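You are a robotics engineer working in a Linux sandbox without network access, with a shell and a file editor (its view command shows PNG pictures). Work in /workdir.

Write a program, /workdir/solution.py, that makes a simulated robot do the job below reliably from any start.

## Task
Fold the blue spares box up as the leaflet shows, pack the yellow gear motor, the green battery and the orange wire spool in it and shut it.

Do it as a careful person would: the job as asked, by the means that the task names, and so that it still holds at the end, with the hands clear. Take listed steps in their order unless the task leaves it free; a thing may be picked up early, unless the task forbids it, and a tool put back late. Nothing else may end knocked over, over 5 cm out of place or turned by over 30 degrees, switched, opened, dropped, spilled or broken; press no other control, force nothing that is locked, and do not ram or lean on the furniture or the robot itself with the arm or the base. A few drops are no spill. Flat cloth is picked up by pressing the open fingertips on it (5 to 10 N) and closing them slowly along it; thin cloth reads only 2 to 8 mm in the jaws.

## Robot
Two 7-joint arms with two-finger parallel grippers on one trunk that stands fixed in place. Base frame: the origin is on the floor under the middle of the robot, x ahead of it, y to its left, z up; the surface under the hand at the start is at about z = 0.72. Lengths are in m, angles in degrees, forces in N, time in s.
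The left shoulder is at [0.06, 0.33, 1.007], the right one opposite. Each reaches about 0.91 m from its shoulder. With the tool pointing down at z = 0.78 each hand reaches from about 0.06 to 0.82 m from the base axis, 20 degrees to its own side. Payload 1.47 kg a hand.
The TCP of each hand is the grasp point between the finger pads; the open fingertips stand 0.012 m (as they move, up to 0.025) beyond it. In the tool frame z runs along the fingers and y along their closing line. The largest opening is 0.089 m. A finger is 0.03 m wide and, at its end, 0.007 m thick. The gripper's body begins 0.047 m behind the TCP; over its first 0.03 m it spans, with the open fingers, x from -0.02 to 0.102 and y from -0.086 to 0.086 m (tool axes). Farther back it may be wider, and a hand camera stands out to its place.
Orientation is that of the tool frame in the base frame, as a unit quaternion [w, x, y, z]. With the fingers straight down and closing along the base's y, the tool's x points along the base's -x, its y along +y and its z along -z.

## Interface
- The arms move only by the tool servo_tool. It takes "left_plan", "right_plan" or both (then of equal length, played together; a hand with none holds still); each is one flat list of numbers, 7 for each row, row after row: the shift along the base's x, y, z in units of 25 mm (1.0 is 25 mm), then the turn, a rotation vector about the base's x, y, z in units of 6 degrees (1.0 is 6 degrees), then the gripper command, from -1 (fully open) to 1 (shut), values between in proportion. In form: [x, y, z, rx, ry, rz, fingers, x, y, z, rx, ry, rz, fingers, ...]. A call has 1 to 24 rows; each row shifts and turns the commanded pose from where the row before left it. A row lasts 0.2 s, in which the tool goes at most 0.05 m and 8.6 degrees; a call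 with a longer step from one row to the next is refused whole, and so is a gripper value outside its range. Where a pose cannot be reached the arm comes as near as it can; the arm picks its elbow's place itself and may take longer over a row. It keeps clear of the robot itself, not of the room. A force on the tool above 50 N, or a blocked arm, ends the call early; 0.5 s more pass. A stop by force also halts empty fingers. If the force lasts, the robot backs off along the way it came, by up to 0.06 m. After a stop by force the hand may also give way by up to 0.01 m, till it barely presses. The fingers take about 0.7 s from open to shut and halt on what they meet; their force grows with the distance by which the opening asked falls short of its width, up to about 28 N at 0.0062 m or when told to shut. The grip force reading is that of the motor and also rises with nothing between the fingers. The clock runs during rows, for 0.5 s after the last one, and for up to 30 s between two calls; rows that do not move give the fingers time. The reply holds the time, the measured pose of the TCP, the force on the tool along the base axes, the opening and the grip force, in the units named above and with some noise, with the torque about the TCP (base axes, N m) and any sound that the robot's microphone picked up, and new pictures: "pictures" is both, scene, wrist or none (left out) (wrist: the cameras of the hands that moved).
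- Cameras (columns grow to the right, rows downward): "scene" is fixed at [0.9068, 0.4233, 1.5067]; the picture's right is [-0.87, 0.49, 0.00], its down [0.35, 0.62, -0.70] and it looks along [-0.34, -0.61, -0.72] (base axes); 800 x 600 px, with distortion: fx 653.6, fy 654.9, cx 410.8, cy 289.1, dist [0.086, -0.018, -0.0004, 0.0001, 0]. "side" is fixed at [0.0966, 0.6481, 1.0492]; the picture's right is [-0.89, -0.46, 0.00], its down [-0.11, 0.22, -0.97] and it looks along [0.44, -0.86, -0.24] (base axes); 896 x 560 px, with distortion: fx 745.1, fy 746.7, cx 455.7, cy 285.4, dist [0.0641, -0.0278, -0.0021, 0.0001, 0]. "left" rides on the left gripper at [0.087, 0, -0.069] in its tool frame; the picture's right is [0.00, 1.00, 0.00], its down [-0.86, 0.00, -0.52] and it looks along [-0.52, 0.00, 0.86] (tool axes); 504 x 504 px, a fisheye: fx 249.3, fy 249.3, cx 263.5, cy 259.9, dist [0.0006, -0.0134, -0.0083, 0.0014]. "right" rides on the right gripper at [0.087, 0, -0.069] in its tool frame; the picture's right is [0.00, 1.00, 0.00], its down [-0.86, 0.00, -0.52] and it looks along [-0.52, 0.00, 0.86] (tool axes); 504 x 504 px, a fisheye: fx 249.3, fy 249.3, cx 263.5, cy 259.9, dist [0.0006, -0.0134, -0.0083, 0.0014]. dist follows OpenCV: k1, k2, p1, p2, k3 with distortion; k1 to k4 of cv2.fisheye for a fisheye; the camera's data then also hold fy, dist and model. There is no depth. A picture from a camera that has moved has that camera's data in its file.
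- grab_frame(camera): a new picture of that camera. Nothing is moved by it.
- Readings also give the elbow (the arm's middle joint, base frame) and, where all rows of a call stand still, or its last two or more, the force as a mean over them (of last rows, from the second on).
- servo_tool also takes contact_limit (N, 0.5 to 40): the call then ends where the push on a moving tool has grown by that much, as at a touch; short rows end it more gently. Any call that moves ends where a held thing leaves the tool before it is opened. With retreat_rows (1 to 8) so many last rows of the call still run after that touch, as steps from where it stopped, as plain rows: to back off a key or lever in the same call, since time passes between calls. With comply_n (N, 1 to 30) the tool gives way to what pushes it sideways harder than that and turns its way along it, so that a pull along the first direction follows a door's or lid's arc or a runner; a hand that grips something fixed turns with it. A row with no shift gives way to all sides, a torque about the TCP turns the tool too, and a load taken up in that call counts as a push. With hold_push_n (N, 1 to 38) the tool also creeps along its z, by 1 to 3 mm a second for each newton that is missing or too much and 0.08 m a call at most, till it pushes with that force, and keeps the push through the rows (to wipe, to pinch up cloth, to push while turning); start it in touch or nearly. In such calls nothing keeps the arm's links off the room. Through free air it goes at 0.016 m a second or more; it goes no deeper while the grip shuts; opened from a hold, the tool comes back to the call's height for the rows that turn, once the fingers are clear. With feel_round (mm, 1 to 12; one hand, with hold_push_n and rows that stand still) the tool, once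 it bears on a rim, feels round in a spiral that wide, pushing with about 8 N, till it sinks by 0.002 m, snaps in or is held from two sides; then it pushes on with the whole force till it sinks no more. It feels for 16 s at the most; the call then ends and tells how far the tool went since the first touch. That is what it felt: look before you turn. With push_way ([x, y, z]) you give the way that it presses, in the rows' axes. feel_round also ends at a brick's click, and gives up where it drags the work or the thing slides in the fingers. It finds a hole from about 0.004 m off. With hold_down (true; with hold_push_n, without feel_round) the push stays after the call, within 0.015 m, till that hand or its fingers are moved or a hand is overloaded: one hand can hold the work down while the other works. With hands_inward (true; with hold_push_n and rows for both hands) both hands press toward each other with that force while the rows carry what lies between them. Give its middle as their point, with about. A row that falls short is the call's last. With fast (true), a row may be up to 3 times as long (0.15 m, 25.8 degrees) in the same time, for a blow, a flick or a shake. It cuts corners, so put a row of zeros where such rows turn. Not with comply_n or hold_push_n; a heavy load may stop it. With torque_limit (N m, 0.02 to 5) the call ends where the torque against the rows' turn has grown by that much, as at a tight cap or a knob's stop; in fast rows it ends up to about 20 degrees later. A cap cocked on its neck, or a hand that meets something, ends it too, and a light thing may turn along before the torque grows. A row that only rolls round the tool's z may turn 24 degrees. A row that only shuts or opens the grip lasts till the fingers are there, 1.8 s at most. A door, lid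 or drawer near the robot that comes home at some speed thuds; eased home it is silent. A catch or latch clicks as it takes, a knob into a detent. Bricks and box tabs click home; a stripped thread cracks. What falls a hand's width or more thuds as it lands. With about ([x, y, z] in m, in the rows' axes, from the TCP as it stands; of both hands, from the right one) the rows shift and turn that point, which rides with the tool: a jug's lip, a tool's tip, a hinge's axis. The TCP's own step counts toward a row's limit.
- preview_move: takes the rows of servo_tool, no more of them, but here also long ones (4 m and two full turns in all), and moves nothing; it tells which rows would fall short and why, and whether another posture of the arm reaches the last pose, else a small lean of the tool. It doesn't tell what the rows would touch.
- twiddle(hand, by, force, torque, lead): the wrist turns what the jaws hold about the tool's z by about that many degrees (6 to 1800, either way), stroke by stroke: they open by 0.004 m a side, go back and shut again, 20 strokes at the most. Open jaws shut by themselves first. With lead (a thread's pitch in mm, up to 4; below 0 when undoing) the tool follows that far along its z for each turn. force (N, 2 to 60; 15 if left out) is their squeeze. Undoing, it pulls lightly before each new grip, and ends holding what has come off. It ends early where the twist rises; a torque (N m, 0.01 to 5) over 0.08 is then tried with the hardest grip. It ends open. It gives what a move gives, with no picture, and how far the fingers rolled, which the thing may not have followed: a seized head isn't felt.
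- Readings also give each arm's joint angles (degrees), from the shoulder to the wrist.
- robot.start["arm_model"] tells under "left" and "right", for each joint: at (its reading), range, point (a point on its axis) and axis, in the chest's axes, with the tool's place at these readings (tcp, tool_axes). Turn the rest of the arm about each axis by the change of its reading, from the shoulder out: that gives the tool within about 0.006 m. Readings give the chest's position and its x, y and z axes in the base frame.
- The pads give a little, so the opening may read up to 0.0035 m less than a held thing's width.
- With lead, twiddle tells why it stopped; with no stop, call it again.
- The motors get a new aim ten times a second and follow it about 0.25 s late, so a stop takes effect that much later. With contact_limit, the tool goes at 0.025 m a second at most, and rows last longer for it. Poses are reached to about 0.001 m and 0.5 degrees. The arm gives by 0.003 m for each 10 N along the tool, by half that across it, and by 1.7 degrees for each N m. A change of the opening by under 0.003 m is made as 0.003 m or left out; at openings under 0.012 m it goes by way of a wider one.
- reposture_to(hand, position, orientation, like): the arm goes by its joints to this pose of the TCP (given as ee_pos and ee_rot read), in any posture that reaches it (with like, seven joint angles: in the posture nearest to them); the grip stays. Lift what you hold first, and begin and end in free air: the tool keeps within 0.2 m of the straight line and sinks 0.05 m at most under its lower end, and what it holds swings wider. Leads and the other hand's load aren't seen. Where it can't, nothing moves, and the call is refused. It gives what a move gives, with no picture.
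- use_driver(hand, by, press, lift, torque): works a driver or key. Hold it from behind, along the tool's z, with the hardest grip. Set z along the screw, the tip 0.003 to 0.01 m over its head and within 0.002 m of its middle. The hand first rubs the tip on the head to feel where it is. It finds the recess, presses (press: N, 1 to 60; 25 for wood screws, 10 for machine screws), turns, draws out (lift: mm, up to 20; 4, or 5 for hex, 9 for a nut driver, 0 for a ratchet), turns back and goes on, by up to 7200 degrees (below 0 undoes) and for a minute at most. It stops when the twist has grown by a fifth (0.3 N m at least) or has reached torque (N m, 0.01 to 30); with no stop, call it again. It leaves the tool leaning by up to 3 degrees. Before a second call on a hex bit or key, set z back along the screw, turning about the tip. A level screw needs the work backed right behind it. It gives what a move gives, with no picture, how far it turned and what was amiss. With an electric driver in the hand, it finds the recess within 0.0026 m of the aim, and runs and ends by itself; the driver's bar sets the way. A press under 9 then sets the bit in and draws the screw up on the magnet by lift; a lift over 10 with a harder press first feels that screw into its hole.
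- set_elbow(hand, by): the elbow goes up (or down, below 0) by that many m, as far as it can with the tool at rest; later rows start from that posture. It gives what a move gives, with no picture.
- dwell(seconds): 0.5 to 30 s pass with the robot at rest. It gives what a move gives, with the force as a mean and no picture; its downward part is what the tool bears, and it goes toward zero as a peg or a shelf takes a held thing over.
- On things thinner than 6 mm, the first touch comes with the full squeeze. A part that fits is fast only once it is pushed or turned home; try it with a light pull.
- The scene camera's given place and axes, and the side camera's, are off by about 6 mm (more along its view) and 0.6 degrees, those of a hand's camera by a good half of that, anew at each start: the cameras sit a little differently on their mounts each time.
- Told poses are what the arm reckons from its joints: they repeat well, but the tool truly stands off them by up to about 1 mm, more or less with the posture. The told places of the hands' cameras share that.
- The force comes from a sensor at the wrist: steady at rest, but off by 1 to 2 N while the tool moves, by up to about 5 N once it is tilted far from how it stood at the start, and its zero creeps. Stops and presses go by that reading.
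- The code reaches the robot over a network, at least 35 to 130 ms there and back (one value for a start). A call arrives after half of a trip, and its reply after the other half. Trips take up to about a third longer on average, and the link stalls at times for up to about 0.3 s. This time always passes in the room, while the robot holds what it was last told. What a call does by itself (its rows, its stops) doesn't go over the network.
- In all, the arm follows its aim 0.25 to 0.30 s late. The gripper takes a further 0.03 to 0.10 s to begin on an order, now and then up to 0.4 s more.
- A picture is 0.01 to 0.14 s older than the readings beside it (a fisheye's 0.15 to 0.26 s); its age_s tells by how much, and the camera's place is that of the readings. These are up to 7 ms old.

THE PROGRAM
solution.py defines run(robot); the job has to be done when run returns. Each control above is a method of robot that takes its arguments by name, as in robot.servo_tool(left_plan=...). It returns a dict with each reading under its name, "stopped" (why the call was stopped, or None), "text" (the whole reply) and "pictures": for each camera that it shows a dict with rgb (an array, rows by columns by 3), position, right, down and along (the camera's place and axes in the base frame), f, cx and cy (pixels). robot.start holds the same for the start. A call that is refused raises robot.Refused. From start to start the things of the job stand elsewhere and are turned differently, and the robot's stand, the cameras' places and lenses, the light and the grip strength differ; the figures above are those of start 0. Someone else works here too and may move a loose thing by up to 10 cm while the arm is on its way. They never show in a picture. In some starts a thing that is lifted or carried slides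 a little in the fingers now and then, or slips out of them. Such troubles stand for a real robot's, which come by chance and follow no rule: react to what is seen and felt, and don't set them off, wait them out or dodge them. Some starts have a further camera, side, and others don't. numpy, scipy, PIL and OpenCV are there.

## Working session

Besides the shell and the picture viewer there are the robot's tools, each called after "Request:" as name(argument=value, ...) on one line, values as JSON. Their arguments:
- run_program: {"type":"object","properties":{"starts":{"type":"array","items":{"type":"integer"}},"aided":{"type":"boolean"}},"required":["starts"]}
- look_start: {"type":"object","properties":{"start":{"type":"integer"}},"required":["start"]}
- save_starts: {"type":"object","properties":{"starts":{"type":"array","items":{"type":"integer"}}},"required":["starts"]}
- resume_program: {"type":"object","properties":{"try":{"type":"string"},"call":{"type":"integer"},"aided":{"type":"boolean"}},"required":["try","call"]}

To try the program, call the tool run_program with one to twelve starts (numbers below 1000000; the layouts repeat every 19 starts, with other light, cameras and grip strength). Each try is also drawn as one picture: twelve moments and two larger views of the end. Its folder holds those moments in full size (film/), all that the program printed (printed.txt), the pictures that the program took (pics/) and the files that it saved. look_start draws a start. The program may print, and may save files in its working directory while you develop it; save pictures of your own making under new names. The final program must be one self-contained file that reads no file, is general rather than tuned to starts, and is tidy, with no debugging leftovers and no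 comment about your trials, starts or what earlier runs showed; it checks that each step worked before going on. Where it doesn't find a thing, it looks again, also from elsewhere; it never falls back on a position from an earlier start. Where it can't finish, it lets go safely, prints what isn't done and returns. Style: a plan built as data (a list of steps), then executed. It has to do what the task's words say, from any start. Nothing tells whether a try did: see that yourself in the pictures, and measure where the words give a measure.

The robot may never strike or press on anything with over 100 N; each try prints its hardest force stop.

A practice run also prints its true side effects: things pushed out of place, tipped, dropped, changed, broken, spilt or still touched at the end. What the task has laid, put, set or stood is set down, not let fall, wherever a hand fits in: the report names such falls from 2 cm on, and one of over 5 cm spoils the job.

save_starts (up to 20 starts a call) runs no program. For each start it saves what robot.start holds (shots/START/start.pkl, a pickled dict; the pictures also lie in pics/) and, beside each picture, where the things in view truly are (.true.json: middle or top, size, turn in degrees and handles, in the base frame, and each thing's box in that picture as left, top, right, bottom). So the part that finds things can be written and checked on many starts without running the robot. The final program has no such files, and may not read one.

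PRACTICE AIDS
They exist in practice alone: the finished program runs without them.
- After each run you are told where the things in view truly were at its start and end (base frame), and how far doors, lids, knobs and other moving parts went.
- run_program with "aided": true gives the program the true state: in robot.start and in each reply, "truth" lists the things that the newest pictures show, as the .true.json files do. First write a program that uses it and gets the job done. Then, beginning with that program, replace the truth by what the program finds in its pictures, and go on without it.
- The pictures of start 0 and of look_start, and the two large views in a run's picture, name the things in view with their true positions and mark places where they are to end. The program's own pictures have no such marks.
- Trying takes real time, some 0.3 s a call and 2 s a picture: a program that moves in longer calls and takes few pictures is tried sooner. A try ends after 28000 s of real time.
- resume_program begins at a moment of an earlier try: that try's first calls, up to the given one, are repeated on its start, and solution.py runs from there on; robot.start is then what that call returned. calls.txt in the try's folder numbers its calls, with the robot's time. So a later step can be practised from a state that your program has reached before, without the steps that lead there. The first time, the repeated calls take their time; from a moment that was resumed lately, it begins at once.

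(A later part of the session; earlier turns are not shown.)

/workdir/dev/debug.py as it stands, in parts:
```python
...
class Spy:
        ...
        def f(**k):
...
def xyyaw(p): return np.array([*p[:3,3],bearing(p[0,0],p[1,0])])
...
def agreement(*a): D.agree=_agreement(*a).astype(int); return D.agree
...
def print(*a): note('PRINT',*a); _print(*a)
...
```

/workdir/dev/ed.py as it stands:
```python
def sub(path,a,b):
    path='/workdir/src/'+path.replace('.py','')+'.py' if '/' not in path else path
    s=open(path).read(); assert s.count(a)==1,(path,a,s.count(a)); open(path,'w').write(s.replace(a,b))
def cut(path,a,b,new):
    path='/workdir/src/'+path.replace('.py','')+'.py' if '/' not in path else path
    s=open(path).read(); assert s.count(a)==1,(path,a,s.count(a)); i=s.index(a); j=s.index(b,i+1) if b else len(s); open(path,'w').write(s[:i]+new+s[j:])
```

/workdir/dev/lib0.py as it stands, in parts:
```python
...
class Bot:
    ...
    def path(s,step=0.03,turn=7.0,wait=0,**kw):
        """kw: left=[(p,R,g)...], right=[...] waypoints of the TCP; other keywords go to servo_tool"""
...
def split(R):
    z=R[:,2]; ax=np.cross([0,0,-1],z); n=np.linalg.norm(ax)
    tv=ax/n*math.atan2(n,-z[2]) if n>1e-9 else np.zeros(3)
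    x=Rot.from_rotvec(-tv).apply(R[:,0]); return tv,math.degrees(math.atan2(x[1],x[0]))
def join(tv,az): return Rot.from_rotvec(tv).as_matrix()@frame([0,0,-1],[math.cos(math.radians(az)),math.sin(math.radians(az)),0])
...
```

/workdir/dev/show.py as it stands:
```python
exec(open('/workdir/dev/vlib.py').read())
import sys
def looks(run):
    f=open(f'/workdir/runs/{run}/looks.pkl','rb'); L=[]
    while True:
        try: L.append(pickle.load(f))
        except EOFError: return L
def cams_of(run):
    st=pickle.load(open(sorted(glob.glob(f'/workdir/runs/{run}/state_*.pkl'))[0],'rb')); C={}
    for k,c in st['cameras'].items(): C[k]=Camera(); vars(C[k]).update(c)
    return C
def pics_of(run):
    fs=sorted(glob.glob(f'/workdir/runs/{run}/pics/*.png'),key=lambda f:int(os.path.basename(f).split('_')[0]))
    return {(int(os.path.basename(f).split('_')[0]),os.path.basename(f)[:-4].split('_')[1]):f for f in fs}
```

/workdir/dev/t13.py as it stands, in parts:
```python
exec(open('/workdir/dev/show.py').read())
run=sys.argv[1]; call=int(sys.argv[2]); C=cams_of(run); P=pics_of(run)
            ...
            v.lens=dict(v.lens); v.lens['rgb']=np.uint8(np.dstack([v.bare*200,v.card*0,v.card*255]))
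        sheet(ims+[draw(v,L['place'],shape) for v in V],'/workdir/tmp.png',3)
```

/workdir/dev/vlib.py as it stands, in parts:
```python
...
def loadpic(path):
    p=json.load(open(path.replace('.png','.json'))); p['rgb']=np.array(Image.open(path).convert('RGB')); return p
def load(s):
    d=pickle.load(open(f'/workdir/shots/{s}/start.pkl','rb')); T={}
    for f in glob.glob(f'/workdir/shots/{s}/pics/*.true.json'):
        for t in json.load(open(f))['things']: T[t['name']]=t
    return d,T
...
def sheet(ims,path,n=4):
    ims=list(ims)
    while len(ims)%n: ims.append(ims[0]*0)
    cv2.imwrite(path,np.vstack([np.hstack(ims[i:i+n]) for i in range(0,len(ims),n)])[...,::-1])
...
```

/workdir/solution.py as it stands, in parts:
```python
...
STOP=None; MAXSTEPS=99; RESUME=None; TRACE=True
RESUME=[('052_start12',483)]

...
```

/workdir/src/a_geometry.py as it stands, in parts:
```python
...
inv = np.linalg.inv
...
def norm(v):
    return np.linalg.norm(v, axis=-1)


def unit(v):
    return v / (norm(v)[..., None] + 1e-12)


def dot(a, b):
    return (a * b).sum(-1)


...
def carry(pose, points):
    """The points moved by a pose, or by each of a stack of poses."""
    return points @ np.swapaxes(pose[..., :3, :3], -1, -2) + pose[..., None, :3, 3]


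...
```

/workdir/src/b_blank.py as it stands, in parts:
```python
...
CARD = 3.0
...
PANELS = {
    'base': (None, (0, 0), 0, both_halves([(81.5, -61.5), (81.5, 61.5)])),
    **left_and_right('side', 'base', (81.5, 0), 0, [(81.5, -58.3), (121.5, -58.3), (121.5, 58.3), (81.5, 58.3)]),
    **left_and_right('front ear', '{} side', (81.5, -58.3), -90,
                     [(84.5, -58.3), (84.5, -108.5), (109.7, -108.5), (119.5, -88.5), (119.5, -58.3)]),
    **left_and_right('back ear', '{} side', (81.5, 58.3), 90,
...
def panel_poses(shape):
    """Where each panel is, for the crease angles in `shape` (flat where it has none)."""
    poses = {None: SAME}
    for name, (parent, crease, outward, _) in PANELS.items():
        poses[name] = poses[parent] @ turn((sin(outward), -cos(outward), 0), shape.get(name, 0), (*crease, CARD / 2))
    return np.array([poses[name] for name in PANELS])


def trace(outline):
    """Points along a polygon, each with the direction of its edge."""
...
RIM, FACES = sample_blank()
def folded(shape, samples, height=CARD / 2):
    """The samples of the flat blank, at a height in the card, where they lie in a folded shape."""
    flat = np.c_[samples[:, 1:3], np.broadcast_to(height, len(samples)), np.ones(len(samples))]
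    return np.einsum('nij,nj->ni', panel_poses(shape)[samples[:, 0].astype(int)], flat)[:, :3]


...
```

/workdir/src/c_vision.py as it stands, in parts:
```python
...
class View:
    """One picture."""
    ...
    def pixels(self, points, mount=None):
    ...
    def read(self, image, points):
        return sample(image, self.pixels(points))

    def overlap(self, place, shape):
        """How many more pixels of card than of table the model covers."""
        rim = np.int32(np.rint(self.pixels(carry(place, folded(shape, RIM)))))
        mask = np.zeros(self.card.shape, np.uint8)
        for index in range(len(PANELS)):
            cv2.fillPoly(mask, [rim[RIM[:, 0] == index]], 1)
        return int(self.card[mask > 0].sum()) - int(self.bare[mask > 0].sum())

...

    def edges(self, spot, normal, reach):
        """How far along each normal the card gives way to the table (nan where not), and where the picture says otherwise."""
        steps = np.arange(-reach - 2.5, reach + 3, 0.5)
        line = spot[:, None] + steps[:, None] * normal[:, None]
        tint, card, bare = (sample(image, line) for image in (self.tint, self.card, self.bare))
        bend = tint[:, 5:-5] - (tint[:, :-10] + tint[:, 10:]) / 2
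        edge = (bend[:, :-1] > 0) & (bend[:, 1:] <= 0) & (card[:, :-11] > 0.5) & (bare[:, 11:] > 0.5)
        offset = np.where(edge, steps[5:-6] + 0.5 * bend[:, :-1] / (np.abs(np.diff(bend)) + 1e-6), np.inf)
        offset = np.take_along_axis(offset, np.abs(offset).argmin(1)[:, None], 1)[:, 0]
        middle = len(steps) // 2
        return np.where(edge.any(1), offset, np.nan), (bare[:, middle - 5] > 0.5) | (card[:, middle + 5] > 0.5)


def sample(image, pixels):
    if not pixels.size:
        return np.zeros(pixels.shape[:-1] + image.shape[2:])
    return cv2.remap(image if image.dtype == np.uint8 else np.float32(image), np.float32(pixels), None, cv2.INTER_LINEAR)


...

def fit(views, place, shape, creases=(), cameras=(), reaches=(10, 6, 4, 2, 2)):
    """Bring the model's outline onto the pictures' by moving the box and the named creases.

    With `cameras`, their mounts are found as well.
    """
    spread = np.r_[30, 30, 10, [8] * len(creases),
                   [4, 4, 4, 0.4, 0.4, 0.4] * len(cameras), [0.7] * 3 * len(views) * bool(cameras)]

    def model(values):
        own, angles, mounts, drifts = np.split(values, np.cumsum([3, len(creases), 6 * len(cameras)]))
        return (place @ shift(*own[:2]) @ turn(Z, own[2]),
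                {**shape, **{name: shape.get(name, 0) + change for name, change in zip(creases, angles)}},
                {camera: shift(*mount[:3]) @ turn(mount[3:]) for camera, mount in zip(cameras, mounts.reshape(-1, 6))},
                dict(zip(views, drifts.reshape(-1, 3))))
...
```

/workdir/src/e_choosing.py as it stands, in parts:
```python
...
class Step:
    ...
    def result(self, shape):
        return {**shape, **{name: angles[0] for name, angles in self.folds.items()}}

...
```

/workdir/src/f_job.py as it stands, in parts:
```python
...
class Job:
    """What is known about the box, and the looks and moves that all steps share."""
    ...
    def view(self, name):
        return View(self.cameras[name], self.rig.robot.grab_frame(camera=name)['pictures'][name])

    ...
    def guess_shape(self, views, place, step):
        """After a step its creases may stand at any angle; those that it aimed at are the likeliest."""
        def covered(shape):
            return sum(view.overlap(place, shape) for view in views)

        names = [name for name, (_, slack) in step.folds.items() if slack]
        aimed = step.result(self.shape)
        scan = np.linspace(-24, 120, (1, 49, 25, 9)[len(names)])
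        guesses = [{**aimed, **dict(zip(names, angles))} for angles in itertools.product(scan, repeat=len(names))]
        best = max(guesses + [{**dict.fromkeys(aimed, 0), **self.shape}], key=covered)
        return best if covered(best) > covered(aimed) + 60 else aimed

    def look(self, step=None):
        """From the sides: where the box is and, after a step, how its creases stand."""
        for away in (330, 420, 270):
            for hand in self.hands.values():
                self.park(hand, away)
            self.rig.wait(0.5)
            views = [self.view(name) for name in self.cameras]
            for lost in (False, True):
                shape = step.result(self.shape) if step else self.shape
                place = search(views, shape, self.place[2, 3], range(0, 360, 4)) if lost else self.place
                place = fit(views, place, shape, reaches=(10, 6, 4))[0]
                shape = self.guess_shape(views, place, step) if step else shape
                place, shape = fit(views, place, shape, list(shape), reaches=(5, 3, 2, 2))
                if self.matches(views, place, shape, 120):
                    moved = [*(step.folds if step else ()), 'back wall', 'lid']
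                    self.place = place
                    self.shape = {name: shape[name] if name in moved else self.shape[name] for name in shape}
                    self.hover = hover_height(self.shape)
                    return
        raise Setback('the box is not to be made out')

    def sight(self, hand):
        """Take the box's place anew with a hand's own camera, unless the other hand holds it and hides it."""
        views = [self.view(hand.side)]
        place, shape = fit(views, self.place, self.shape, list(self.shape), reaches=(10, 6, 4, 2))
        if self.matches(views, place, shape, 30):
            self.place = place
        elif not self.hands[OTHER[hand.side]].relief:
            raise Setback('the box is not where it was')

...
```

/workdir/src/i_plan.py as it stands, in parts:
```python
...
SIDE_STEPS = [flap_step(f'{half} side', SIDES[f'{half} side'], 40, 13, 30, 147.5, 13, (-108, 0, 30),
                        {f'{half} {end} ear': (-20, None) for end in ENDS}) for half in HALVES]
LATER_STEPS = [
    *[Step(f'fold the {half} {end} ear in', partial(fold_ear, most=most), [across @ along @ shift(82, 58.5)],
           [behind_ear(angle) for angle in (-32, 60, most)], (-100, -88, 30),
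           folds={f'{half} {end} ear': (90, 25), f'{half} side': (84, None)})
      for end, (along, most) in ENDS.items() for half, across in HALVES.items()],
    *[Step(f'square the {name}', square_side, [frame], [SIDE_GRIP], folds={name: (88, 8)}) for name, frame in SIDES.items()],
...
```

View /workdir/runs/054_start12/film.png

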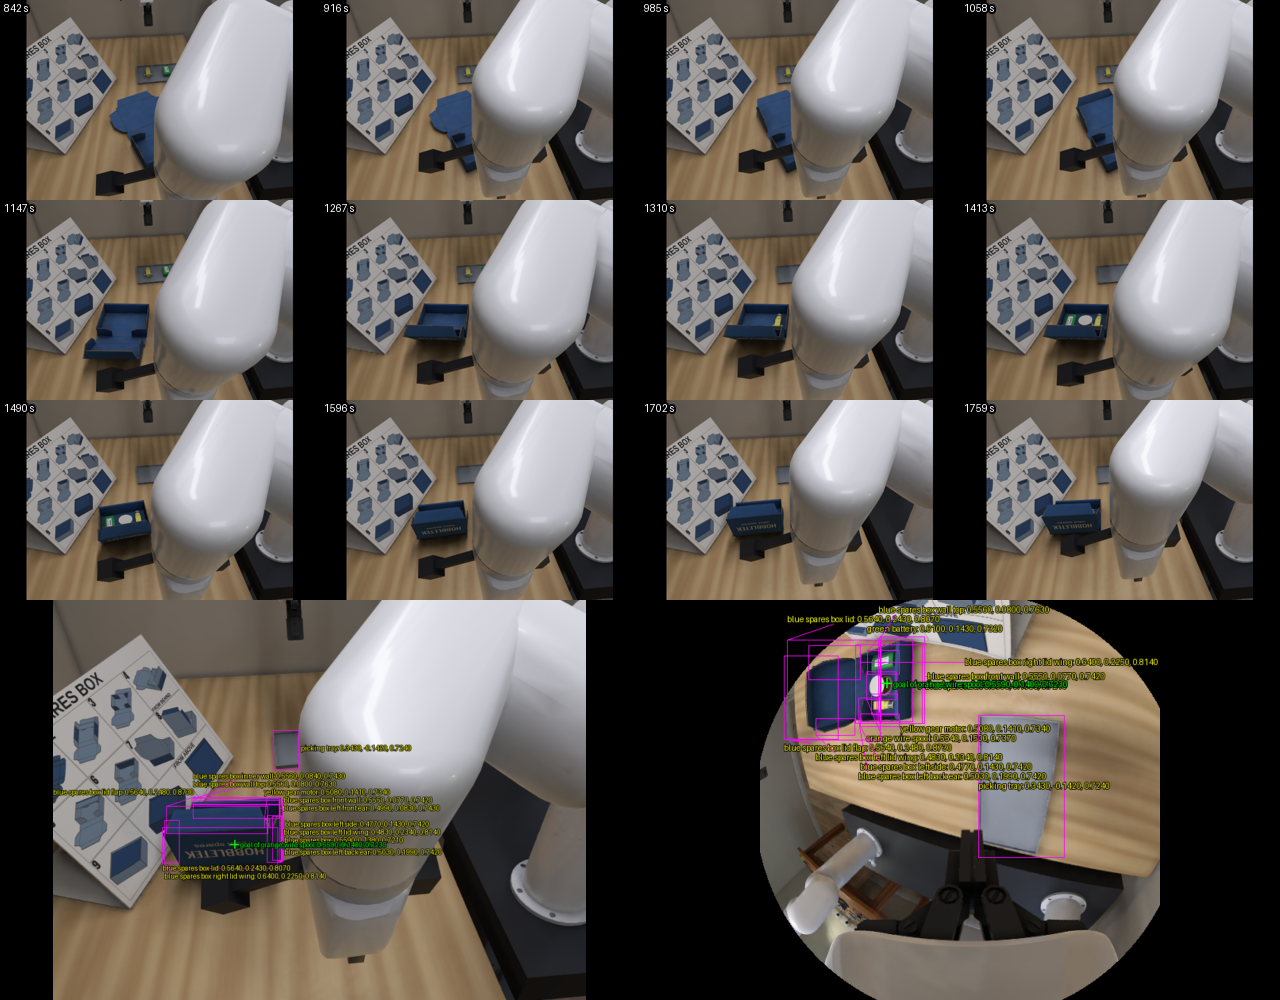

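```bash
cd /workdir; awk '$1>=769 && $1<=823' runs/054_start12/trace.txt; cat > dev/t14.py <<'E'
exec(open('/workdir/dev/show.py').read())
run=sys.argv[1]; P=pics_of(run); keys=list(P)
L=looks(run)
print([ (k) for k in keys if int(sys.argv[2])<=k[0]<=int(sys.argv[3])])
ims=[cv2.putText(cv2.resize(loadpic(P[k])['rgb'],(504,504)),str(k),(5,20),0,0.6,(255,255,0),2) for k in keys if int(sys.argv[2])<=k[0]<=int(sys.argv[3]) and k[1]!='scene']
sheet(ims[:12],'/workdir/tmp.png',4)
E
python3 dev/t14.py 054_start12 855 915; sed -n 1,5p runs/054_start12/calls.txt; sed -n 283,290p runs/054_start12/calls.txt
```

```text
772 1372.6 l 1 c-[222.3 -31.7 935.3] c+[234.7 -59.1 935.3] F[ 0.2  0.3 -0.1] g76.5 
775 1378.8 l 5 c-[ 241.2 -143.2  804.8] c+[ 270.9 -147.1  804.8] F[ 0.4  0.1 -0.5] g63.3 
777 1382.0 l 3 c-[ 241.2 -141.6  769.8] c+[ 270.9 -145.5  769.8] F[ 0.2  0.  -0.5] g63.3 
779 1384.8 l 2 c-[ 243.6 -142.   759.7] c+[ 273.3 -145.9  759.7] F[ 0.4  0.3 -0.1] g63.3 
780 1387.2 l 9 c-[ 243.2 -142.2  725. ] c+[ 272.9 -146.1  725. ] F[ 0.1  0.3 -0.2] g63.3 
781 1389.1 l 5 c-[ 243.1 -142.1  725.1] c+[ 272.8 -146.   725.1] F[0.2 0.3 0. ] g47.1 
782 1390.7 l 5 c-[ 243.7 -142.   783.4] c+[ 273.4 -145.8  783.4] F[ 0.2 -0.  -0.5] g47.1 
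783 1396.2 l 24 c-[498.  142.6 782.7] c+[527.7 138.3 782.7] F[ 0.3  0.2 -0.5] g47.1 
784 1397.6 l 4 c-[518.9 166.8 782.7] c+[548.6 162.5 782.7] F[ 0.2  0.3 -0.7] g47.1 
786 1398.9 l 2 c-[515.  174.3 778. ] c+[544.7 169.6 778. ] F[ 0.1  0.2 -0.7] g47.1 
787 1403.7 l 22 c-[515.2 174.7 724. ] c+[544.9 170.1 724. ] F[0.3 0.5 0. ] g47.1 STOP
788 1405.2 l 3 c-[515.2 174.7 724. ] c+[544.9 170.1 724. ] F[ 0.1  0.4 -0.1] g56.1 
789 1407.4 l 8 c-[515.1 174.4 914. ] c+[544.8 169.8 914. ] F[ 0.1  0.3 -0.2] g56.1 
797 1416.2 l 1 c-[439.  197.9 935.8] c+[467.4 188.1 935.6] F[ 0.1  0.4 -0.3] g56.1 
801 1422.2 l 1 c-[434.1 205.  935.6] c+[462.5 195.5 935.4] F[ 0.3  0.2 -0.1] g56.1 
804 1427.6 l 5 c-[512.2 170.5 804.7] c+[542.2 170.7 804.7] F[ 0.4  0.2 -0.5] g62.7 
806 1430.8 l 3 c-[516.7 173.4 769.3] c+[546.7 173.6 769.3] F[ 0.3  0.2 -0.6] g62.7 
808 1433.6 l 2 c-[514.6 171.  760. ] c+[544.6 171.3 760. ] F[-0.1  0.2  0. ] g62.7 
809 1436.1 l 9 c-[514.1 171.3 724.4] c+[544.1 171.5 724.4] F[ 0.   0.4 -0.1] g62.7 
810 1437.9 l 5 c-[514.1 171.3 724.6] c+[544.1 171.6 724.6] F[-0.1  0.4 -0.2] g47.7 
811 1439.5 l 5 c-[513.7 171.4 782.2] c+[543.7 171.6 782.2] F[ 0.   0.5 -0.9] g47.7 
812 1443.2 l 15 c-[520.3 167.  782.6] c+[550.  162.9 782.6] F[-0.1  0.4 -0.8] g47.7 
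814 1444.6 l 2 c-[515.5 177.4 777.5] c+[545.2 172.9 777.5] F[-0.1  0.3 -0.9] g47.7 
815 1449.3 l 22 c-[516.  177.3 724.5] c+[545.7 172.8 724.5] F[-0.2  0.4  0.3] g47.7 STOP
816 1450.7 l 3 c-[516.  177.3 724.5] c+[545.7 172.8 724.5] F[-0.1  0.4 -0.2] g56.1 
817 1453.0 l 8 c-[515.3 177.2 913.4] c+[545.  172.7 913.4] F[ 0.   0.3 -0.2] g56.1 
[(856, 'left'), (860, 'left'), (863, 'left'), (865, 'left'), (871, 'left'), (879, 'scene'), (880, 'left'), (881, 'right'), (884, 'left'), (888, 'left'), (898, 'scene'), (899, 'left'), (900, 'right'), (904, 'left'), (907, 'left'), (909, 'left'), (915, 'left')]
1 1.5 s servo_tool
2 4.6 s reposture_to
3 6.1 s servo_tool
4 10.2 s reposture_to
5 10.3 s grab_frame
283 504.7 s grab_frame
284 504.8 s grab_frame
285 504.9 s grab_frame
286 508.6 s reposture_to
287 510.0 s servo_tool
288 510.1 s grab_frame
289 511.5 s servo_tool
290 513.7 s servo_tool
```

View /workdir/tmp.png

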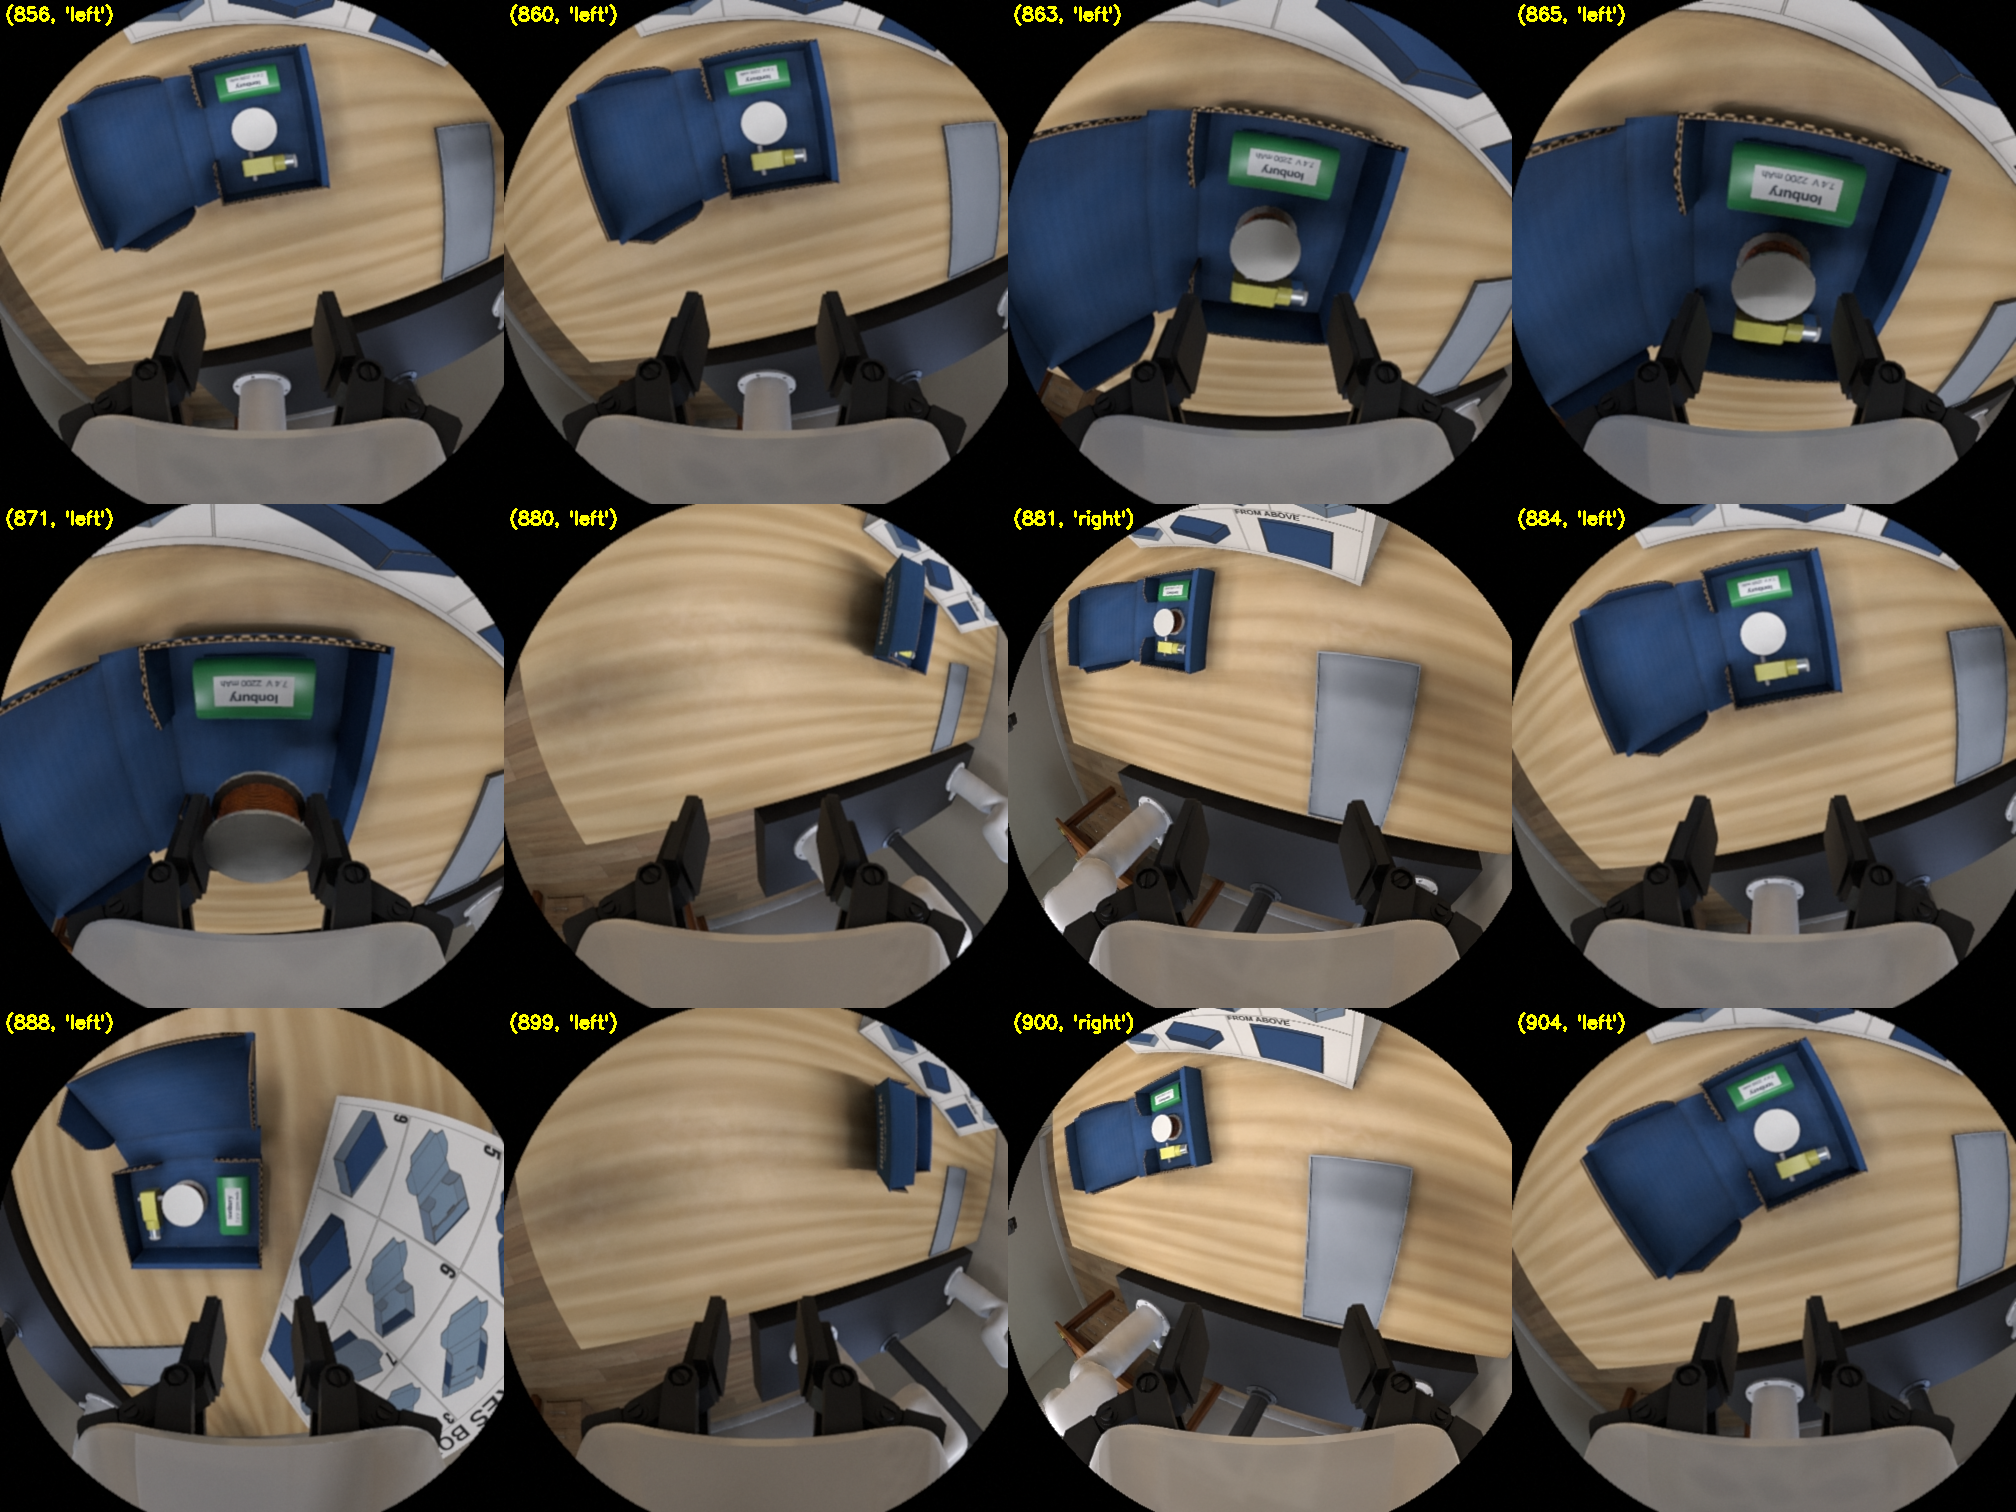

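```bash
cd /workdir; cat >> dev/show.py <<'E'
def pic_by_call(run):
    fs=[f for k,f in pics_of(run).items() if k[0]>0]
    calls=[int(l.split()[0]) for l in open(f'/workdir/runs/{run}/calls.txt') if 'grab_frame' in l]
    return dict(zip(calls[::-1],fs[::-1]))
def look_views(run,L,C,P):
    pics=L['pics'] if L['kind']=='look' else L['pics'][-1:]
    if not all(n in P and P[n].endswith(c+'.png') for n,c in pics): return None
    return [View(C[c],loadpic(P[n])) for n,c in pics]
E
cat > dev/t15.py <<'E'
exec(open('/workdir/dev/show.py').read())
import collections
exec(open(sys.argv[1]).read()) if len(sys.argv)>1 else 0
E=collections.defaultdict(list); t0=time.time()
for run in ['052_start0','052_start5','052_start8','052_start12','052_start2','054_start12']:
    C=cams_of(run); P=pic_by_call(run); known={}
    if os.environ.get('RECAL') and not run.startswith('054'):
        fs=[f for n,f in sorted(P.items()) if n<=41][-11:]; V=[View(C[os.path.basename(f)[:-4].split('_')[1]],loadpic(f)) for f in fs]
        p0=pickle.load(open(sorted(glob.glob(f'/workdir/runs/{run}/state_*.pkl'),key=lambda f:int(f.split('_')[-1][:-4]))[0],'rb'))['place']
        q,_=fit(V,p0,{},cameras=list(C.values()),reaches=(5,3,2,2)); CAL=dict(C) if run=='052_start12' else globals().get('CAL'); print(run,xyyaw(inv(p0)@q),agreement(V,q,{}))
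    elif os.environ.get('RECAL'): C=CAL
    for k,L in enumerate(looks(run)):
        known.update({n:t['now'] for n,t in L['truth'].items() if 'now' in t})
        if L['tplace'] is None or (L['kind']=='over' and k%3): continue
        V=look_views(run,L,C,P)
        if V is None: continue
        shape={n:known.get(n,a) for n,a in L['shape'].items()}
        if L['kind']=='over' and L['shape'].get('lid')==0: continue
        p,s=fit(V,L['tplace'],shape,list(shape),reaches=(5,3,2,2))
        E[L['kind']].append(xyyaw(inv(L['tplace'])@p)[[0,1,3]]); a=agreement(V,p,s); E['agree '+L['kind']].append([a[0],a[1]])
        if L['kind']=='look':
            for n in s:
                if n in L['truth']: E[n.replace('right ','').replace('left ','')+(' out' if shape[n]<25 else '')].append([s[n]-shape[n]])
for k,v in E.items():
    v=np.array(v); print('%-16s'%k,len(v),'mean',v.mean(0),'sd',v.std(0),'max',abs(v-v.mean(0)).max(0))
print(time.time()-t0)
E
python3 dev/t15.py
```

```text
over             63 mean [ 0.3  -1.45 -0.02] sd [1.22 1.3  0.19] max [4.15 4.1  0.66]
agree over       63 mean [173.49  13.68] sd [43.98 18.9 ] max [113.51 101.32]
look             97 mean [ 0.06 -1.02  0.01] sd [0.95 1.17 0.25] max [2.88 2.38 0.6 ]
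agree look       97 mean [634.71  33.85] sd [129.19  57.02] max [370.71 336.15]
side             116 mean [3.22] sd [0.96] max [2.68]
front ear out    23 mean [-0.99] sd [0.47] max [0.99]
back ear out     25 mean [1.96] sd [2.51] max [11.82]
front ear        134 mean [1.03] sd [2.86] max [8.16]
front wall       45 mean [1.08] sd [1.45] max [2.9]
wall top         45 mean [-3.5] sd [7.9] max [19.43]
inner wall       45 mean [0.88] sd [1.69] max [4.68]
lid out          32 mean [2.69] sd [3.96] max [14.56]
back ear         46 mean [-0.35] sd [1.42] max [3.52]
wing out         4 mean [-0.27] sd [0.29] max [0.4]
lid              5 mean [-1.15] sd [0.24] max [0.42]
wing             33 mean [3.87] sd [1.5] max [3.19]
tuck             15 mean [6.64] sd [2.32] max [3.6]
43.87546396255493
```

```bash
cd /workdir; cat > dev/v_near.py <<'E'
def silhouette(self, place, shape):
    low, high = (self.pixels(carry(place, folded(shape, RIM, height))) for height in (0, CARD))
    ahead = self.pixels(carry(place, folded(shape, np.c_[RIM[:, 0], RIM[:, 1:3] + RIM[:, 3:5]], 0))) - low
    panels = place @ panel_poses(shape)
    upper = (dot(self.told[:3, 3] - panels[:, :3, 3], panels[:, :3, 2]) > CARD / 2)[RIM[:, 0].astype(int)]
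    near = np.where(upper[:, None], high, low)
    mask = np.zeros(np.multiply(self.card.shape, 3), np.uint8)
    for index in range(len(PANELS)):
        cv2.fillPoly(mask, [np.int32(np.rint(3 * near[RIM[:, 0] == index]))], 1)
    which = np.tile(np.arange(len(RIM)), 2)
    normal = np.concatenate([unit(ahead)[:, ::-1] * signs for signs in ((1, -1), (-1, 1))])
    spot = near[which]
    keep = (norm(ahead)[which] > 0.3 * np.median(norm(ahead))) & (sample(mask, 3 * (spot - 2.5 * normal)[None])[0] > 0.5)
    keep &= sample(mask, 3 * (spot + np.array([1.0, 2.5, 4, 6])[:, None, None] * normal)).max(0) < 0.5
    return which[keep], upper[which][keep].astype(int), spot[keep], normal[keep]
View.silhouette=silhouette
E
RECAL=1 python3 dev/t15.py dev/v_near.py
```

```text
052_start0 [ 0.06  0.01  0.   -0.02] [2720.    4.]
052_start5 [-0.03 -0.07  0.   -0.12] [2627.    6.]
052_start8 [-0.06 -0.1   0.   -0.01] [2260.   17.]
052_start12 [-0.03  0.    0.   -0.01] [2623.   12.]
052_start2 [-0.14 -0.01  0.   -0.07] [2528.   10.]
over             63 mean [ 0.37 -1.42 -0.03] sd [1.26 1.49 0.3 ] max [3.49 3.74 1.63]
agree over       63 mean [166.38   9.98] sd [40.4  16.68] max [ 96.38 108.02]
look             97 mean [-0.01 -1.07 -0.03] sd [1.01 1.29 0.28] max [2.93 3.39 0.69]
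agree look       97 mean [564.48  27.68] sd [134.31  52.69] max [358.48 332.32]
side             116 mean [-0.94] sd [0.94] max [3.02]
front ear out    23 mean [-1.09] sd [1.12] max [2.13]
back ear out     25 mean [2.55] sd [2.71] max [11.17]
front ear        134 mean [0.2] sd [2.24] max [7.12]
front wall       45 mean [1.32] sd [1.59] max [3.72]
wall top         45 mean [-2.26] sd [4.88] max [14.19]
inner wall       45 mean [-0.01] sd [0.02] max [0.08]
lid out          32 mean [1.94] sd [3.83] max [11.42]
back ear         46 mean [-1.83] sd [2.39] max [4.23]
wing out         4 mean [-1.92] sd [0.16] max [0.27]
lid              5 mean [-0.] sd [0.12] max [0.18]
wing             33 mean [-0.71] sd [1.54] max [3.17]
tuck             15 mean [3.27] sd [2.42] max [4.22]
39.08476519584656
```

```bash
cd /workdir; python3 - <<'E'
exec(open('/workdir/dev/ed.py').read())
cut('c_vision',"    def silhouette(","    def edges(",'''    def silhouette(self, place, shape):
        """The rim samples that should show against the table: which, on what face, their pixels and outward normals."""
        panels, panel = place @ panel_poses(shape), RIM[:, 0].astype(int)
        face = (dot(self.told[:3, 3] - panels[:, :3, 3], panels[:, :3, 2]) > CARD / 2)[panel].astype(int)
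        spot = self.pixels(carry(place, folded(shape, RIM, CARD * face)))
        ahead = self.pixels(carry(place, folded(shape, np.c_[panel, RIM[:, 1:3] + RIM[:, 3:5]], CARD * face))) - spot
        mask = np.zeros(np.multiply(self.card.shape, 3), np.uint8)
        for index in range(len(PANELS)):
            cv2.fillPoly(mask, [np.int32(np.rint(3 * spot[panel == index]))], 1)
        which = np.tile(np.arange(len(RIM)), 2)
        normal = np.concatenate([unit(ahead)[:, ::-1] * signs for signs in ((1, -1), (-1, 1))])
        inside = sample(mask, 3 * (spot[which] + np.array([-2.5, 1, 2.5, 4, 6])[:, None, None] * normal)) > 0.5
        keep = inside[0] & ~inside[1:].any(0) & (norm(ahead)[which] > 0.3 * np.median(norm(ahead)))
        return which[keep], face[which[keep]], spot[which[keep]], normal[keep]

''')
sub('c_vision',"def fit(views, place, shape, creases=(), cameras=(), reaches=(10, 6, 4, 2, 2)):","def fit(views, place, shape, creases=(), cameras=(), reaches=(10, 6, 4, 2, 2), doubt=30):")
sub('c_vision',"""    With `cameras`, their mounts are found as well.""","""    `doubt` tells how far the place may be off. With `cameras`, their mounts are found as well.""")
sub('c_vision',"spread = np.r_[30, 30, 10, ","spread = np.r_[doubt, doubt, doubt / 3, ")
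cut('f_job',"        def covered(shape):","    def look(",'''        aimed = step.result(self.shape)

        def likelihood(shape):
            surprise = sum(abs(shape[name] - angle) for name, angle in aimed.items())
            return sum(view.overlap(place, shape) for view in views) - 25 * surprise ** 0.5

        names = [name for name, (_, slack) in step.folds.items() if slack]
        scans = [np.linspace(-24 * ('ear' in name), 108, (45, 28, 10)[len(names) - 1]) for name in names]
        guesses = [{**aimed, **dict(zip(names, angles))} for angles in itertools.product(*scans)]
        return max(aimed, {**dict.fromkeys(aimed, 0), **self.shape}, *guesses, key=likelihood)

''')
sub('f_job',"list(self.shape), reaches=(10, 6, 4, 2))","list(self.shape), reaches=(10, 6, 4, 2), doubt=0.3)")
E
cat > dev/t16.py <<'E'
exec(open('/workdir/dev/show.py').read())
steps={s.name:s for s in SIDE_STEPS+LATER_STEPS}
def short(n): return ''.join(w[0] for w in n.split()).upper() if ' ' in n else n
for run in sys.argv[1].split(','):
    C=cams_of(run); P=pic_by_call(run); known={}; job=Job.__new__(Job)
    for k,L in enumerate(looks(run)):
        known.update({n:t['now'] for n,t in L['truth'].items() if 'now' in t})
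        if L['call']<int(sys.argv[2]) or L['tplace'] is None: continue
        V=look_views(run,L,C,P)
        if V is None: continue
        place,before,folds=L['before']; job.shape={n:(a if n in('back wall','lid') else known.get(n,a)) for n,a in before.items()}
        if L['kind']=='look':
            step=[s for s in steps.values() if folds and set(folds)<=set(s.folds) and list(s.folds)[0]==folds[0]]
            if not step: continue
            step=step[0]; t=time.time(); shape=step.result(job.shape)
            place=fit(V,place,shape,reaches=(10,6,4))[0]; shape=job.guess_shape(V,place,step); g=[int(shape[n]) for n in step.folds]
            place,shape=fit(V,place,shape,list(shape),reaches=(5,3,2,2))
            print(run,L['call'],step.name[:22],xyyaw(inv(L['tplace'])@place)[[0,1,3]],agreement(V,place,shape),g,' '.join('%s %.0f/%.0f%s'%(short(n),shape[n],known.get(n,0),''if n in L['truth'] else '?') for n in step.folds),'%.1fs'%(time.time()-t))
        elif len(sys.argv)>3:
            out=[]
            for d in (30,0.3,0.15):
                p,s=fit(V,place,job.shape,list(job.shape),reaches=(10,6,4,2),doubt=d); out+=[xyyaw(inv(L['tplace'])@p)[[0,1,3]].round(1),np.int32(agreement(V,p,s))]
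            print('    over',L['call'],xyyaw(inv(L['tplace'])@place)[[0,1,3]].round(1),*out)
E
python3 dev/t16.py 054_start12 0 1; python3 dev/t16.py 052_start8,052_start2,052_start18,052_start5 330
```

```text
    over 486 [-0.1 -2.2  0. ] [ 1.3 -3.   0.1] [126  11] [ 0.5 -2.5 -0.1] [124  13] [ 0.2 -2.3 -0.1] [123  14]
    over 496 [ 1.6 -4.9 -0. ] [-0.6 -1.9 -0.6] [98 77] [ 1.7 -4.2 -0.1] [89 86] [ 1.6 -4.8 -0.1] [85 91]
054_start12 523 fold the right wing [-0.39 -1.15 -0.01] [550.  26.] [92] RW 92/92 0.5s
    over 526 [-0.5 -0.4 -0.1] [-0.5 -1.2  0.1] [128  10] [-0.7 -0.7 -0. ] [127  12] [-0.6 -0.5 -0.1] [127  12]
    over 536 [-0.7 -3.9  0. ] [-0.1 -2.9  0.4] [86 83] [-0.9 -3.4  0.1] [85 84] [-0.7 -3.7  0. ] [85 85]
054_start12 565 fold the left wing [-0.24 -0.86 -0.23] [499.  20.] [92] LW 92/94 0.4s
    over 568 [-0.5  0.2 -0.3] [ 1.8 -2.3  0.2] [115   1] [-0.1 -0.  -0.4] [105   1] [-0.5  0.1 -0.3] [101   1]
    over 578 [ 2.1 -5.6  0.2] [ 0.9 -1.1  0.2] [114   4] [ 2.3 -5.5  0.1] [94 10] [ 2.2 -5.6  0.2] [96  9]
054_start12 607 fold the tuck [-0.03  0.06  0.07] [491.  22.] [59] tuck 65/60 0.5s
    over 610 [-0.4 -0.4 -0.1] [ 1.1 -0.3  0.3] [124   4] [-0.2 -0.3 -0. ] [133   2] [-0.3 -0.3 -0.1] [136   2]
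    over 620 [ 2.6 -0.4  0.2] [ 0.3 -1.1  0.2] [106   3] [ 1.9 -0.6  0.4] [104   4] [ 2.5 -0.4  0.3] [85 10]
054_start12 635 fold the back wall up [-0.26  0.26  0.16] [452.  21.] [8, 28] BW 19/10? lid 13/12 4.3s
    over 639 [-0.4 -0.1 -0.1] [ 4.1 -2.1 -1. ] [172  17] [-0.3 -0.2 -0.1] [97 59] [-0.4 -0.1 -0.1] [97 66]
    over 655 [0.1 0.1 0.4] [ 1.8 -1.2  0.1] [166   2] [ 1.  -0.1  0.3] [150   2] [0.2 0.  0.4] [146   6]
    over 665 [ 1.6 -2.9  0.2] [ 0.2  0.3 -0.1] [90  2] [ 1.4 -2.9  0.2] [99  5] [ 1.5 -2.9  0.2] [99  5]
054_start12 681 fold the back wall up [ 0.69 -0.35  0.54] [469.   3.] [32, 16] BW 37/19? lid 8/12 4.3s
    over 684 [ 0.3 -0.3  0.3] [ 1.9 -3.5  0.2] [163   5] [ 0.7 -0.4  0.3] [153   9] [ 0.4 -0.3  0.3] [155   9]
    over 694 [ 1.3 -4.8  0.1] [-0.2 -0.6  0.1] [110   1] [ 1.1 -4.7  0.1] [102   2] [ 1.3 -4.8  0.1] [101   3]
054_start12 712 fold the back wall up [ 0.81 -0.32  0.64] [425.   8.] [44, 8] BW 48/35? lid 2/12 4.2s
    over 830 [ 0.2 -0.3  0.5] [-3.9 -6.1  0.2] [212  12] [ 0.4 -0.3  0.5] [157  24] [ 0.3 -0.3  0.5] [152  34]
    over 875 [-0.3 -0.4 -0.1] [ 0.3 -0.2 -0.4] [139   9] [-0.1 -0.3 -0.1] [141   5] [-0.3 -0.4 -0.1] [140   4]
    over 882 [-0.5 -0.6  0. ] [9.2 4.7 3.4] [14 32] [-0.5 -0.6  0. ] [14  6] [-0.5 -0.6  0. ] [14  6]
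054_start12 898 shut the lid [-0.04  0.08 -0.2 ] [314.  33.] [64, 0, 88] BW 52/41? lid 17/21 tuck 79/60 4.1s
    over 901 [-0.3  0.1 -0.1] [ 0.1 -0.  -0.1] [176   3] [-0.1  0.  -0.1] [175   4] [-0.2  0.1 -0.1] [178   3]
    over 908 [-0.4 -1.2 -0.1] [-2.4  0.8 -2.2] [28 17] [-0.4 -1.2 -0.1] [27 16] [-0.4 -1.2 -0.1] [29 16]
054_start12 924 shut the lid [0.15 0.17 0.1 ] [332.  66.] [64, 4, 88] BW 52/48? lid 20/23 tuck 79/60 4.1s
    over 927 [-0.5  0.1  0.2] [1.1 0.3 0.2] [178   1] [-0.1  0.3  0.1] [175   1] [-0.4  0.2  0.2] [171   1]
    over 934 [ 0.4 -0.9  0.1] [-1.  -0.9 -0.6] [24 13] [ 0.2 -0.9  0.1] [27 14] [ 0.3 -0.9  0.1] [26 14]
054_start12 950 shut the lid [-0.44 -0.42 -0.12] [355.  21.] [64, 4, 88] BW 54/49? lid 16/23 tuck 68/60 4.2s
    over 953 [-0.9 -0.4  0. ] [ 0.3  0.1 -0.1] [170   1] [-0.6 -0.1 -0. ] [171   9] [-0.9 -0.3 -0. ] [165  11]
    over 960 [ 0.1 -0.2  0. ] [-0.  -2.9 -0.2] [33 13] [ 0.2 -0.3  0. ] [40 13] [ 0.1 -0.2  0. ] [40 13]
054_start12 976 shut the lid [-0.57  0.03  0.25] [310.  25.] [60, 12, 88] BW 54/50? lid 17/24 tuck 68/59 4.4s
052_start8 372 roll the front wall ov [ 0.48 -1.18  0.19] [473.   1.] [90, 85, 95] FW 92/89 WT 85/83 IW 95/96 5.0s
052_start8 435 fold the back wall up [-0.99 -1.55 -0.05] [360.   5.] [8, 60] BW 8/0? lid 62/62 3.9s
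052_start8 456 fold the back wall up [-1.3  -0.89  0.15] [316.   7.] [12, 56] BW 9/0? lid 61/62 4.1s
052_start8 464 fold the back wall up [-1.25 -1.13  0.02] [319.   6.] [8, 60] BW 8/0? lid 62/62 4.0s
052_start8 485 fold the back wall up [-1.3  -1.05  0.1 ] [325.  10.] [8, 60] BW 8/0? lid 62/62 3.9s
052_start8 506 fold the back wall up [-1.38 -1.33  0.15] [307.   9.] [8, 60] BW 9/0? lid 61/62 4.1s
052_start2 361 roll the front wall ov [-0.38 -0.56  0.08] [641.   6.] [90, 85, 95] FW 92/89 WT 85/81 IW 95/98 5.2s
052_start18 351 fold the left back ear [-0.72 -2.4   0.03] [691.   3.] [90, 84] LBE 89/89 LS 84/84 0.4s
052_start18 365 fold the right side [-0.52 -1.85  0.03] [695.   3.] [87, 87, 90] RS 86/87? RFE 90/88 RBE 86/90? 0.4s
052_start18 379 fold the left side [-0.41 -1.9   0.22] [719.   1.] [89, 85, 88] LS 90/90 LFE 86/85 LBE 85/89 0.7s
052_start18 456 roll the front wall ov [ 1.06 -0.9   0.05] [635.   3.] [90, 85, 95] FW 92/89 WT 85/80 IW 95/98 5.6s
052_start18 478 fold the back wall up [ 0.53 -1.33  0.25] [625.   3.] [0, 0] BW -0/0? lid -0/-0 4.5s
052_start5 339 roll the front wall ov [ 2.67 -0.37  0.18] [611.  41.] [90, 85, 95] FW 91/89 WT 84/80 IW 95/98 5.9s
052_start5 387 fold the back wall up [2.8  0.68 0.19] [392.  44.] [48, 0] BW 49/0? lid -1/14 3.8s
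052_start5 413 fold the back wall up [ 2.63 -1.32 -0.02] [592.  51.] [12, 0] BW 6/41? lid 6/5 3.9s
052_start5 452 fold the right wing [-2.26  0.45 -0.15] [589.   6.] [4] RW -1/0 0.4s
052_start5 474 fold the right wing [-2.62 -0.01 -0.14] [586.   5.] [2] RW -1/0 0.4s
052_start5 496 fold the right wing [-2.77  0.09 -0.44] [557.   6.] [0] RW -2/0 0.4s
052_start5 518 fold the right wing [-2.44  0.44 -0.39] [559.   7.] [0] RW -2/0 0.5s
```

```bash
cd /workdir; cat > dev/t17.py <<'E'
exec(open('/workdir/dev/show.py').read())
import re
W={'right side':(40,X),'left side':(40,-X),'roll':(87,-Y),'back wall up':(188.2,Y),'right wing':(32,X),'left wing':(32,-X),'tuck':(34.2,Y)}
R=[]
for run in sorted(glob.glob('/workdir/runs/'+sys.argv[1])):
    run=os.path.basename(run); log=open(f'/workdir/runs/{run}/log.txt').read(); LS=looks(run)
    st=[(int(m[1]),m[2]) for m in re.finditer(r'^\s*(\d+)\s+\d+ STEP (.*)',log,re.M)]+[(9999,'')]
    T=[(int(l.split()[0]),l.split()[2],np.array(re.findall(r'-?\d+\.\d*',l.split('c-')[1]),float),'STOP' in l) for l in open(f'/workdir/runs/{run}/trace.txt')]
    for (a,n),(b,_) in zip(st,st[1:]):
        k=[k for k in W if k in n and 'square' not in n and 'again' not in n]
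        if not k: continue
        w,d=W[k[0]]
        c=[t for t in T if a<t[0]<b and abs(t[2][0]-w)<6 and abs(t[2][2])<3 and t[2][6]>6.5]
        if not c: continue
        c=c[0]; before=[L for L in LS if L['call']<c[0]]; ov=before[-1]; lk=[L for L in before if L['kind']=='look']
        if not lk: continue
        s=(inv(lk[-1]['place'])@ov['place'])[:3,3]@d
        R.append([c[2][0]-w,c[2][0]-w+s]); print(run,k[0],c[1],'with sight %.1f, look only %.1f'%tuple(R[-1]))
R=np.array(R); print(R.mean(0),R.std(0))
E
python3 dev/t17.py '05[2-4]_*'
```

```text
052_start0 left side r with sight 1.6, look only 1.1
052_start0 roll r with sight 0.4, look only 0.3
052_start0 back wall up l with sight 1.0, look only 2.1
052_start12 left side l with sight 0.7, look only 2.3
052_start12 roll r with sight -0.2, look only 1.3
052_start12 back wall up r with sight -0.9, look only 0.3
052_start18 left side l with sight 1.0, look only 2.9
052_start18 roll r with sight -0.2, look only -0.1
052_start18 back wall up l with sight 1.2, look only 2.0
052_start2 left side r with sight -0.2, look only 1.7
052_start2 roll r with sight 0.4, look only 2.0
052_start2 back wall up l with sight -0.3, look only -0.4
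052_start5 right side r with sight 2.0, look only 1.4
052_start5 roll r with sight 2.6, look only 1.6
052_start5 back wall up l with sight 0.2, look only 1.1
052_start8 right side l with sight 0.2, look only 0.8
052_start8 roll r with sight 1.1, look only 1.4
052_start8 back wall up r with sight 1.5, look only -0.6
053_start12 left wing l with sight 0.3, look only 0.6
053_start12 tuck r with sight -0.9, look only -0.3
054_start12 left wing l with sight 0.3, look only 0.4
054_start12 tuck r with sight -1.2, look only -0.6
[0.48 0.97] [0.94 0.99]
```

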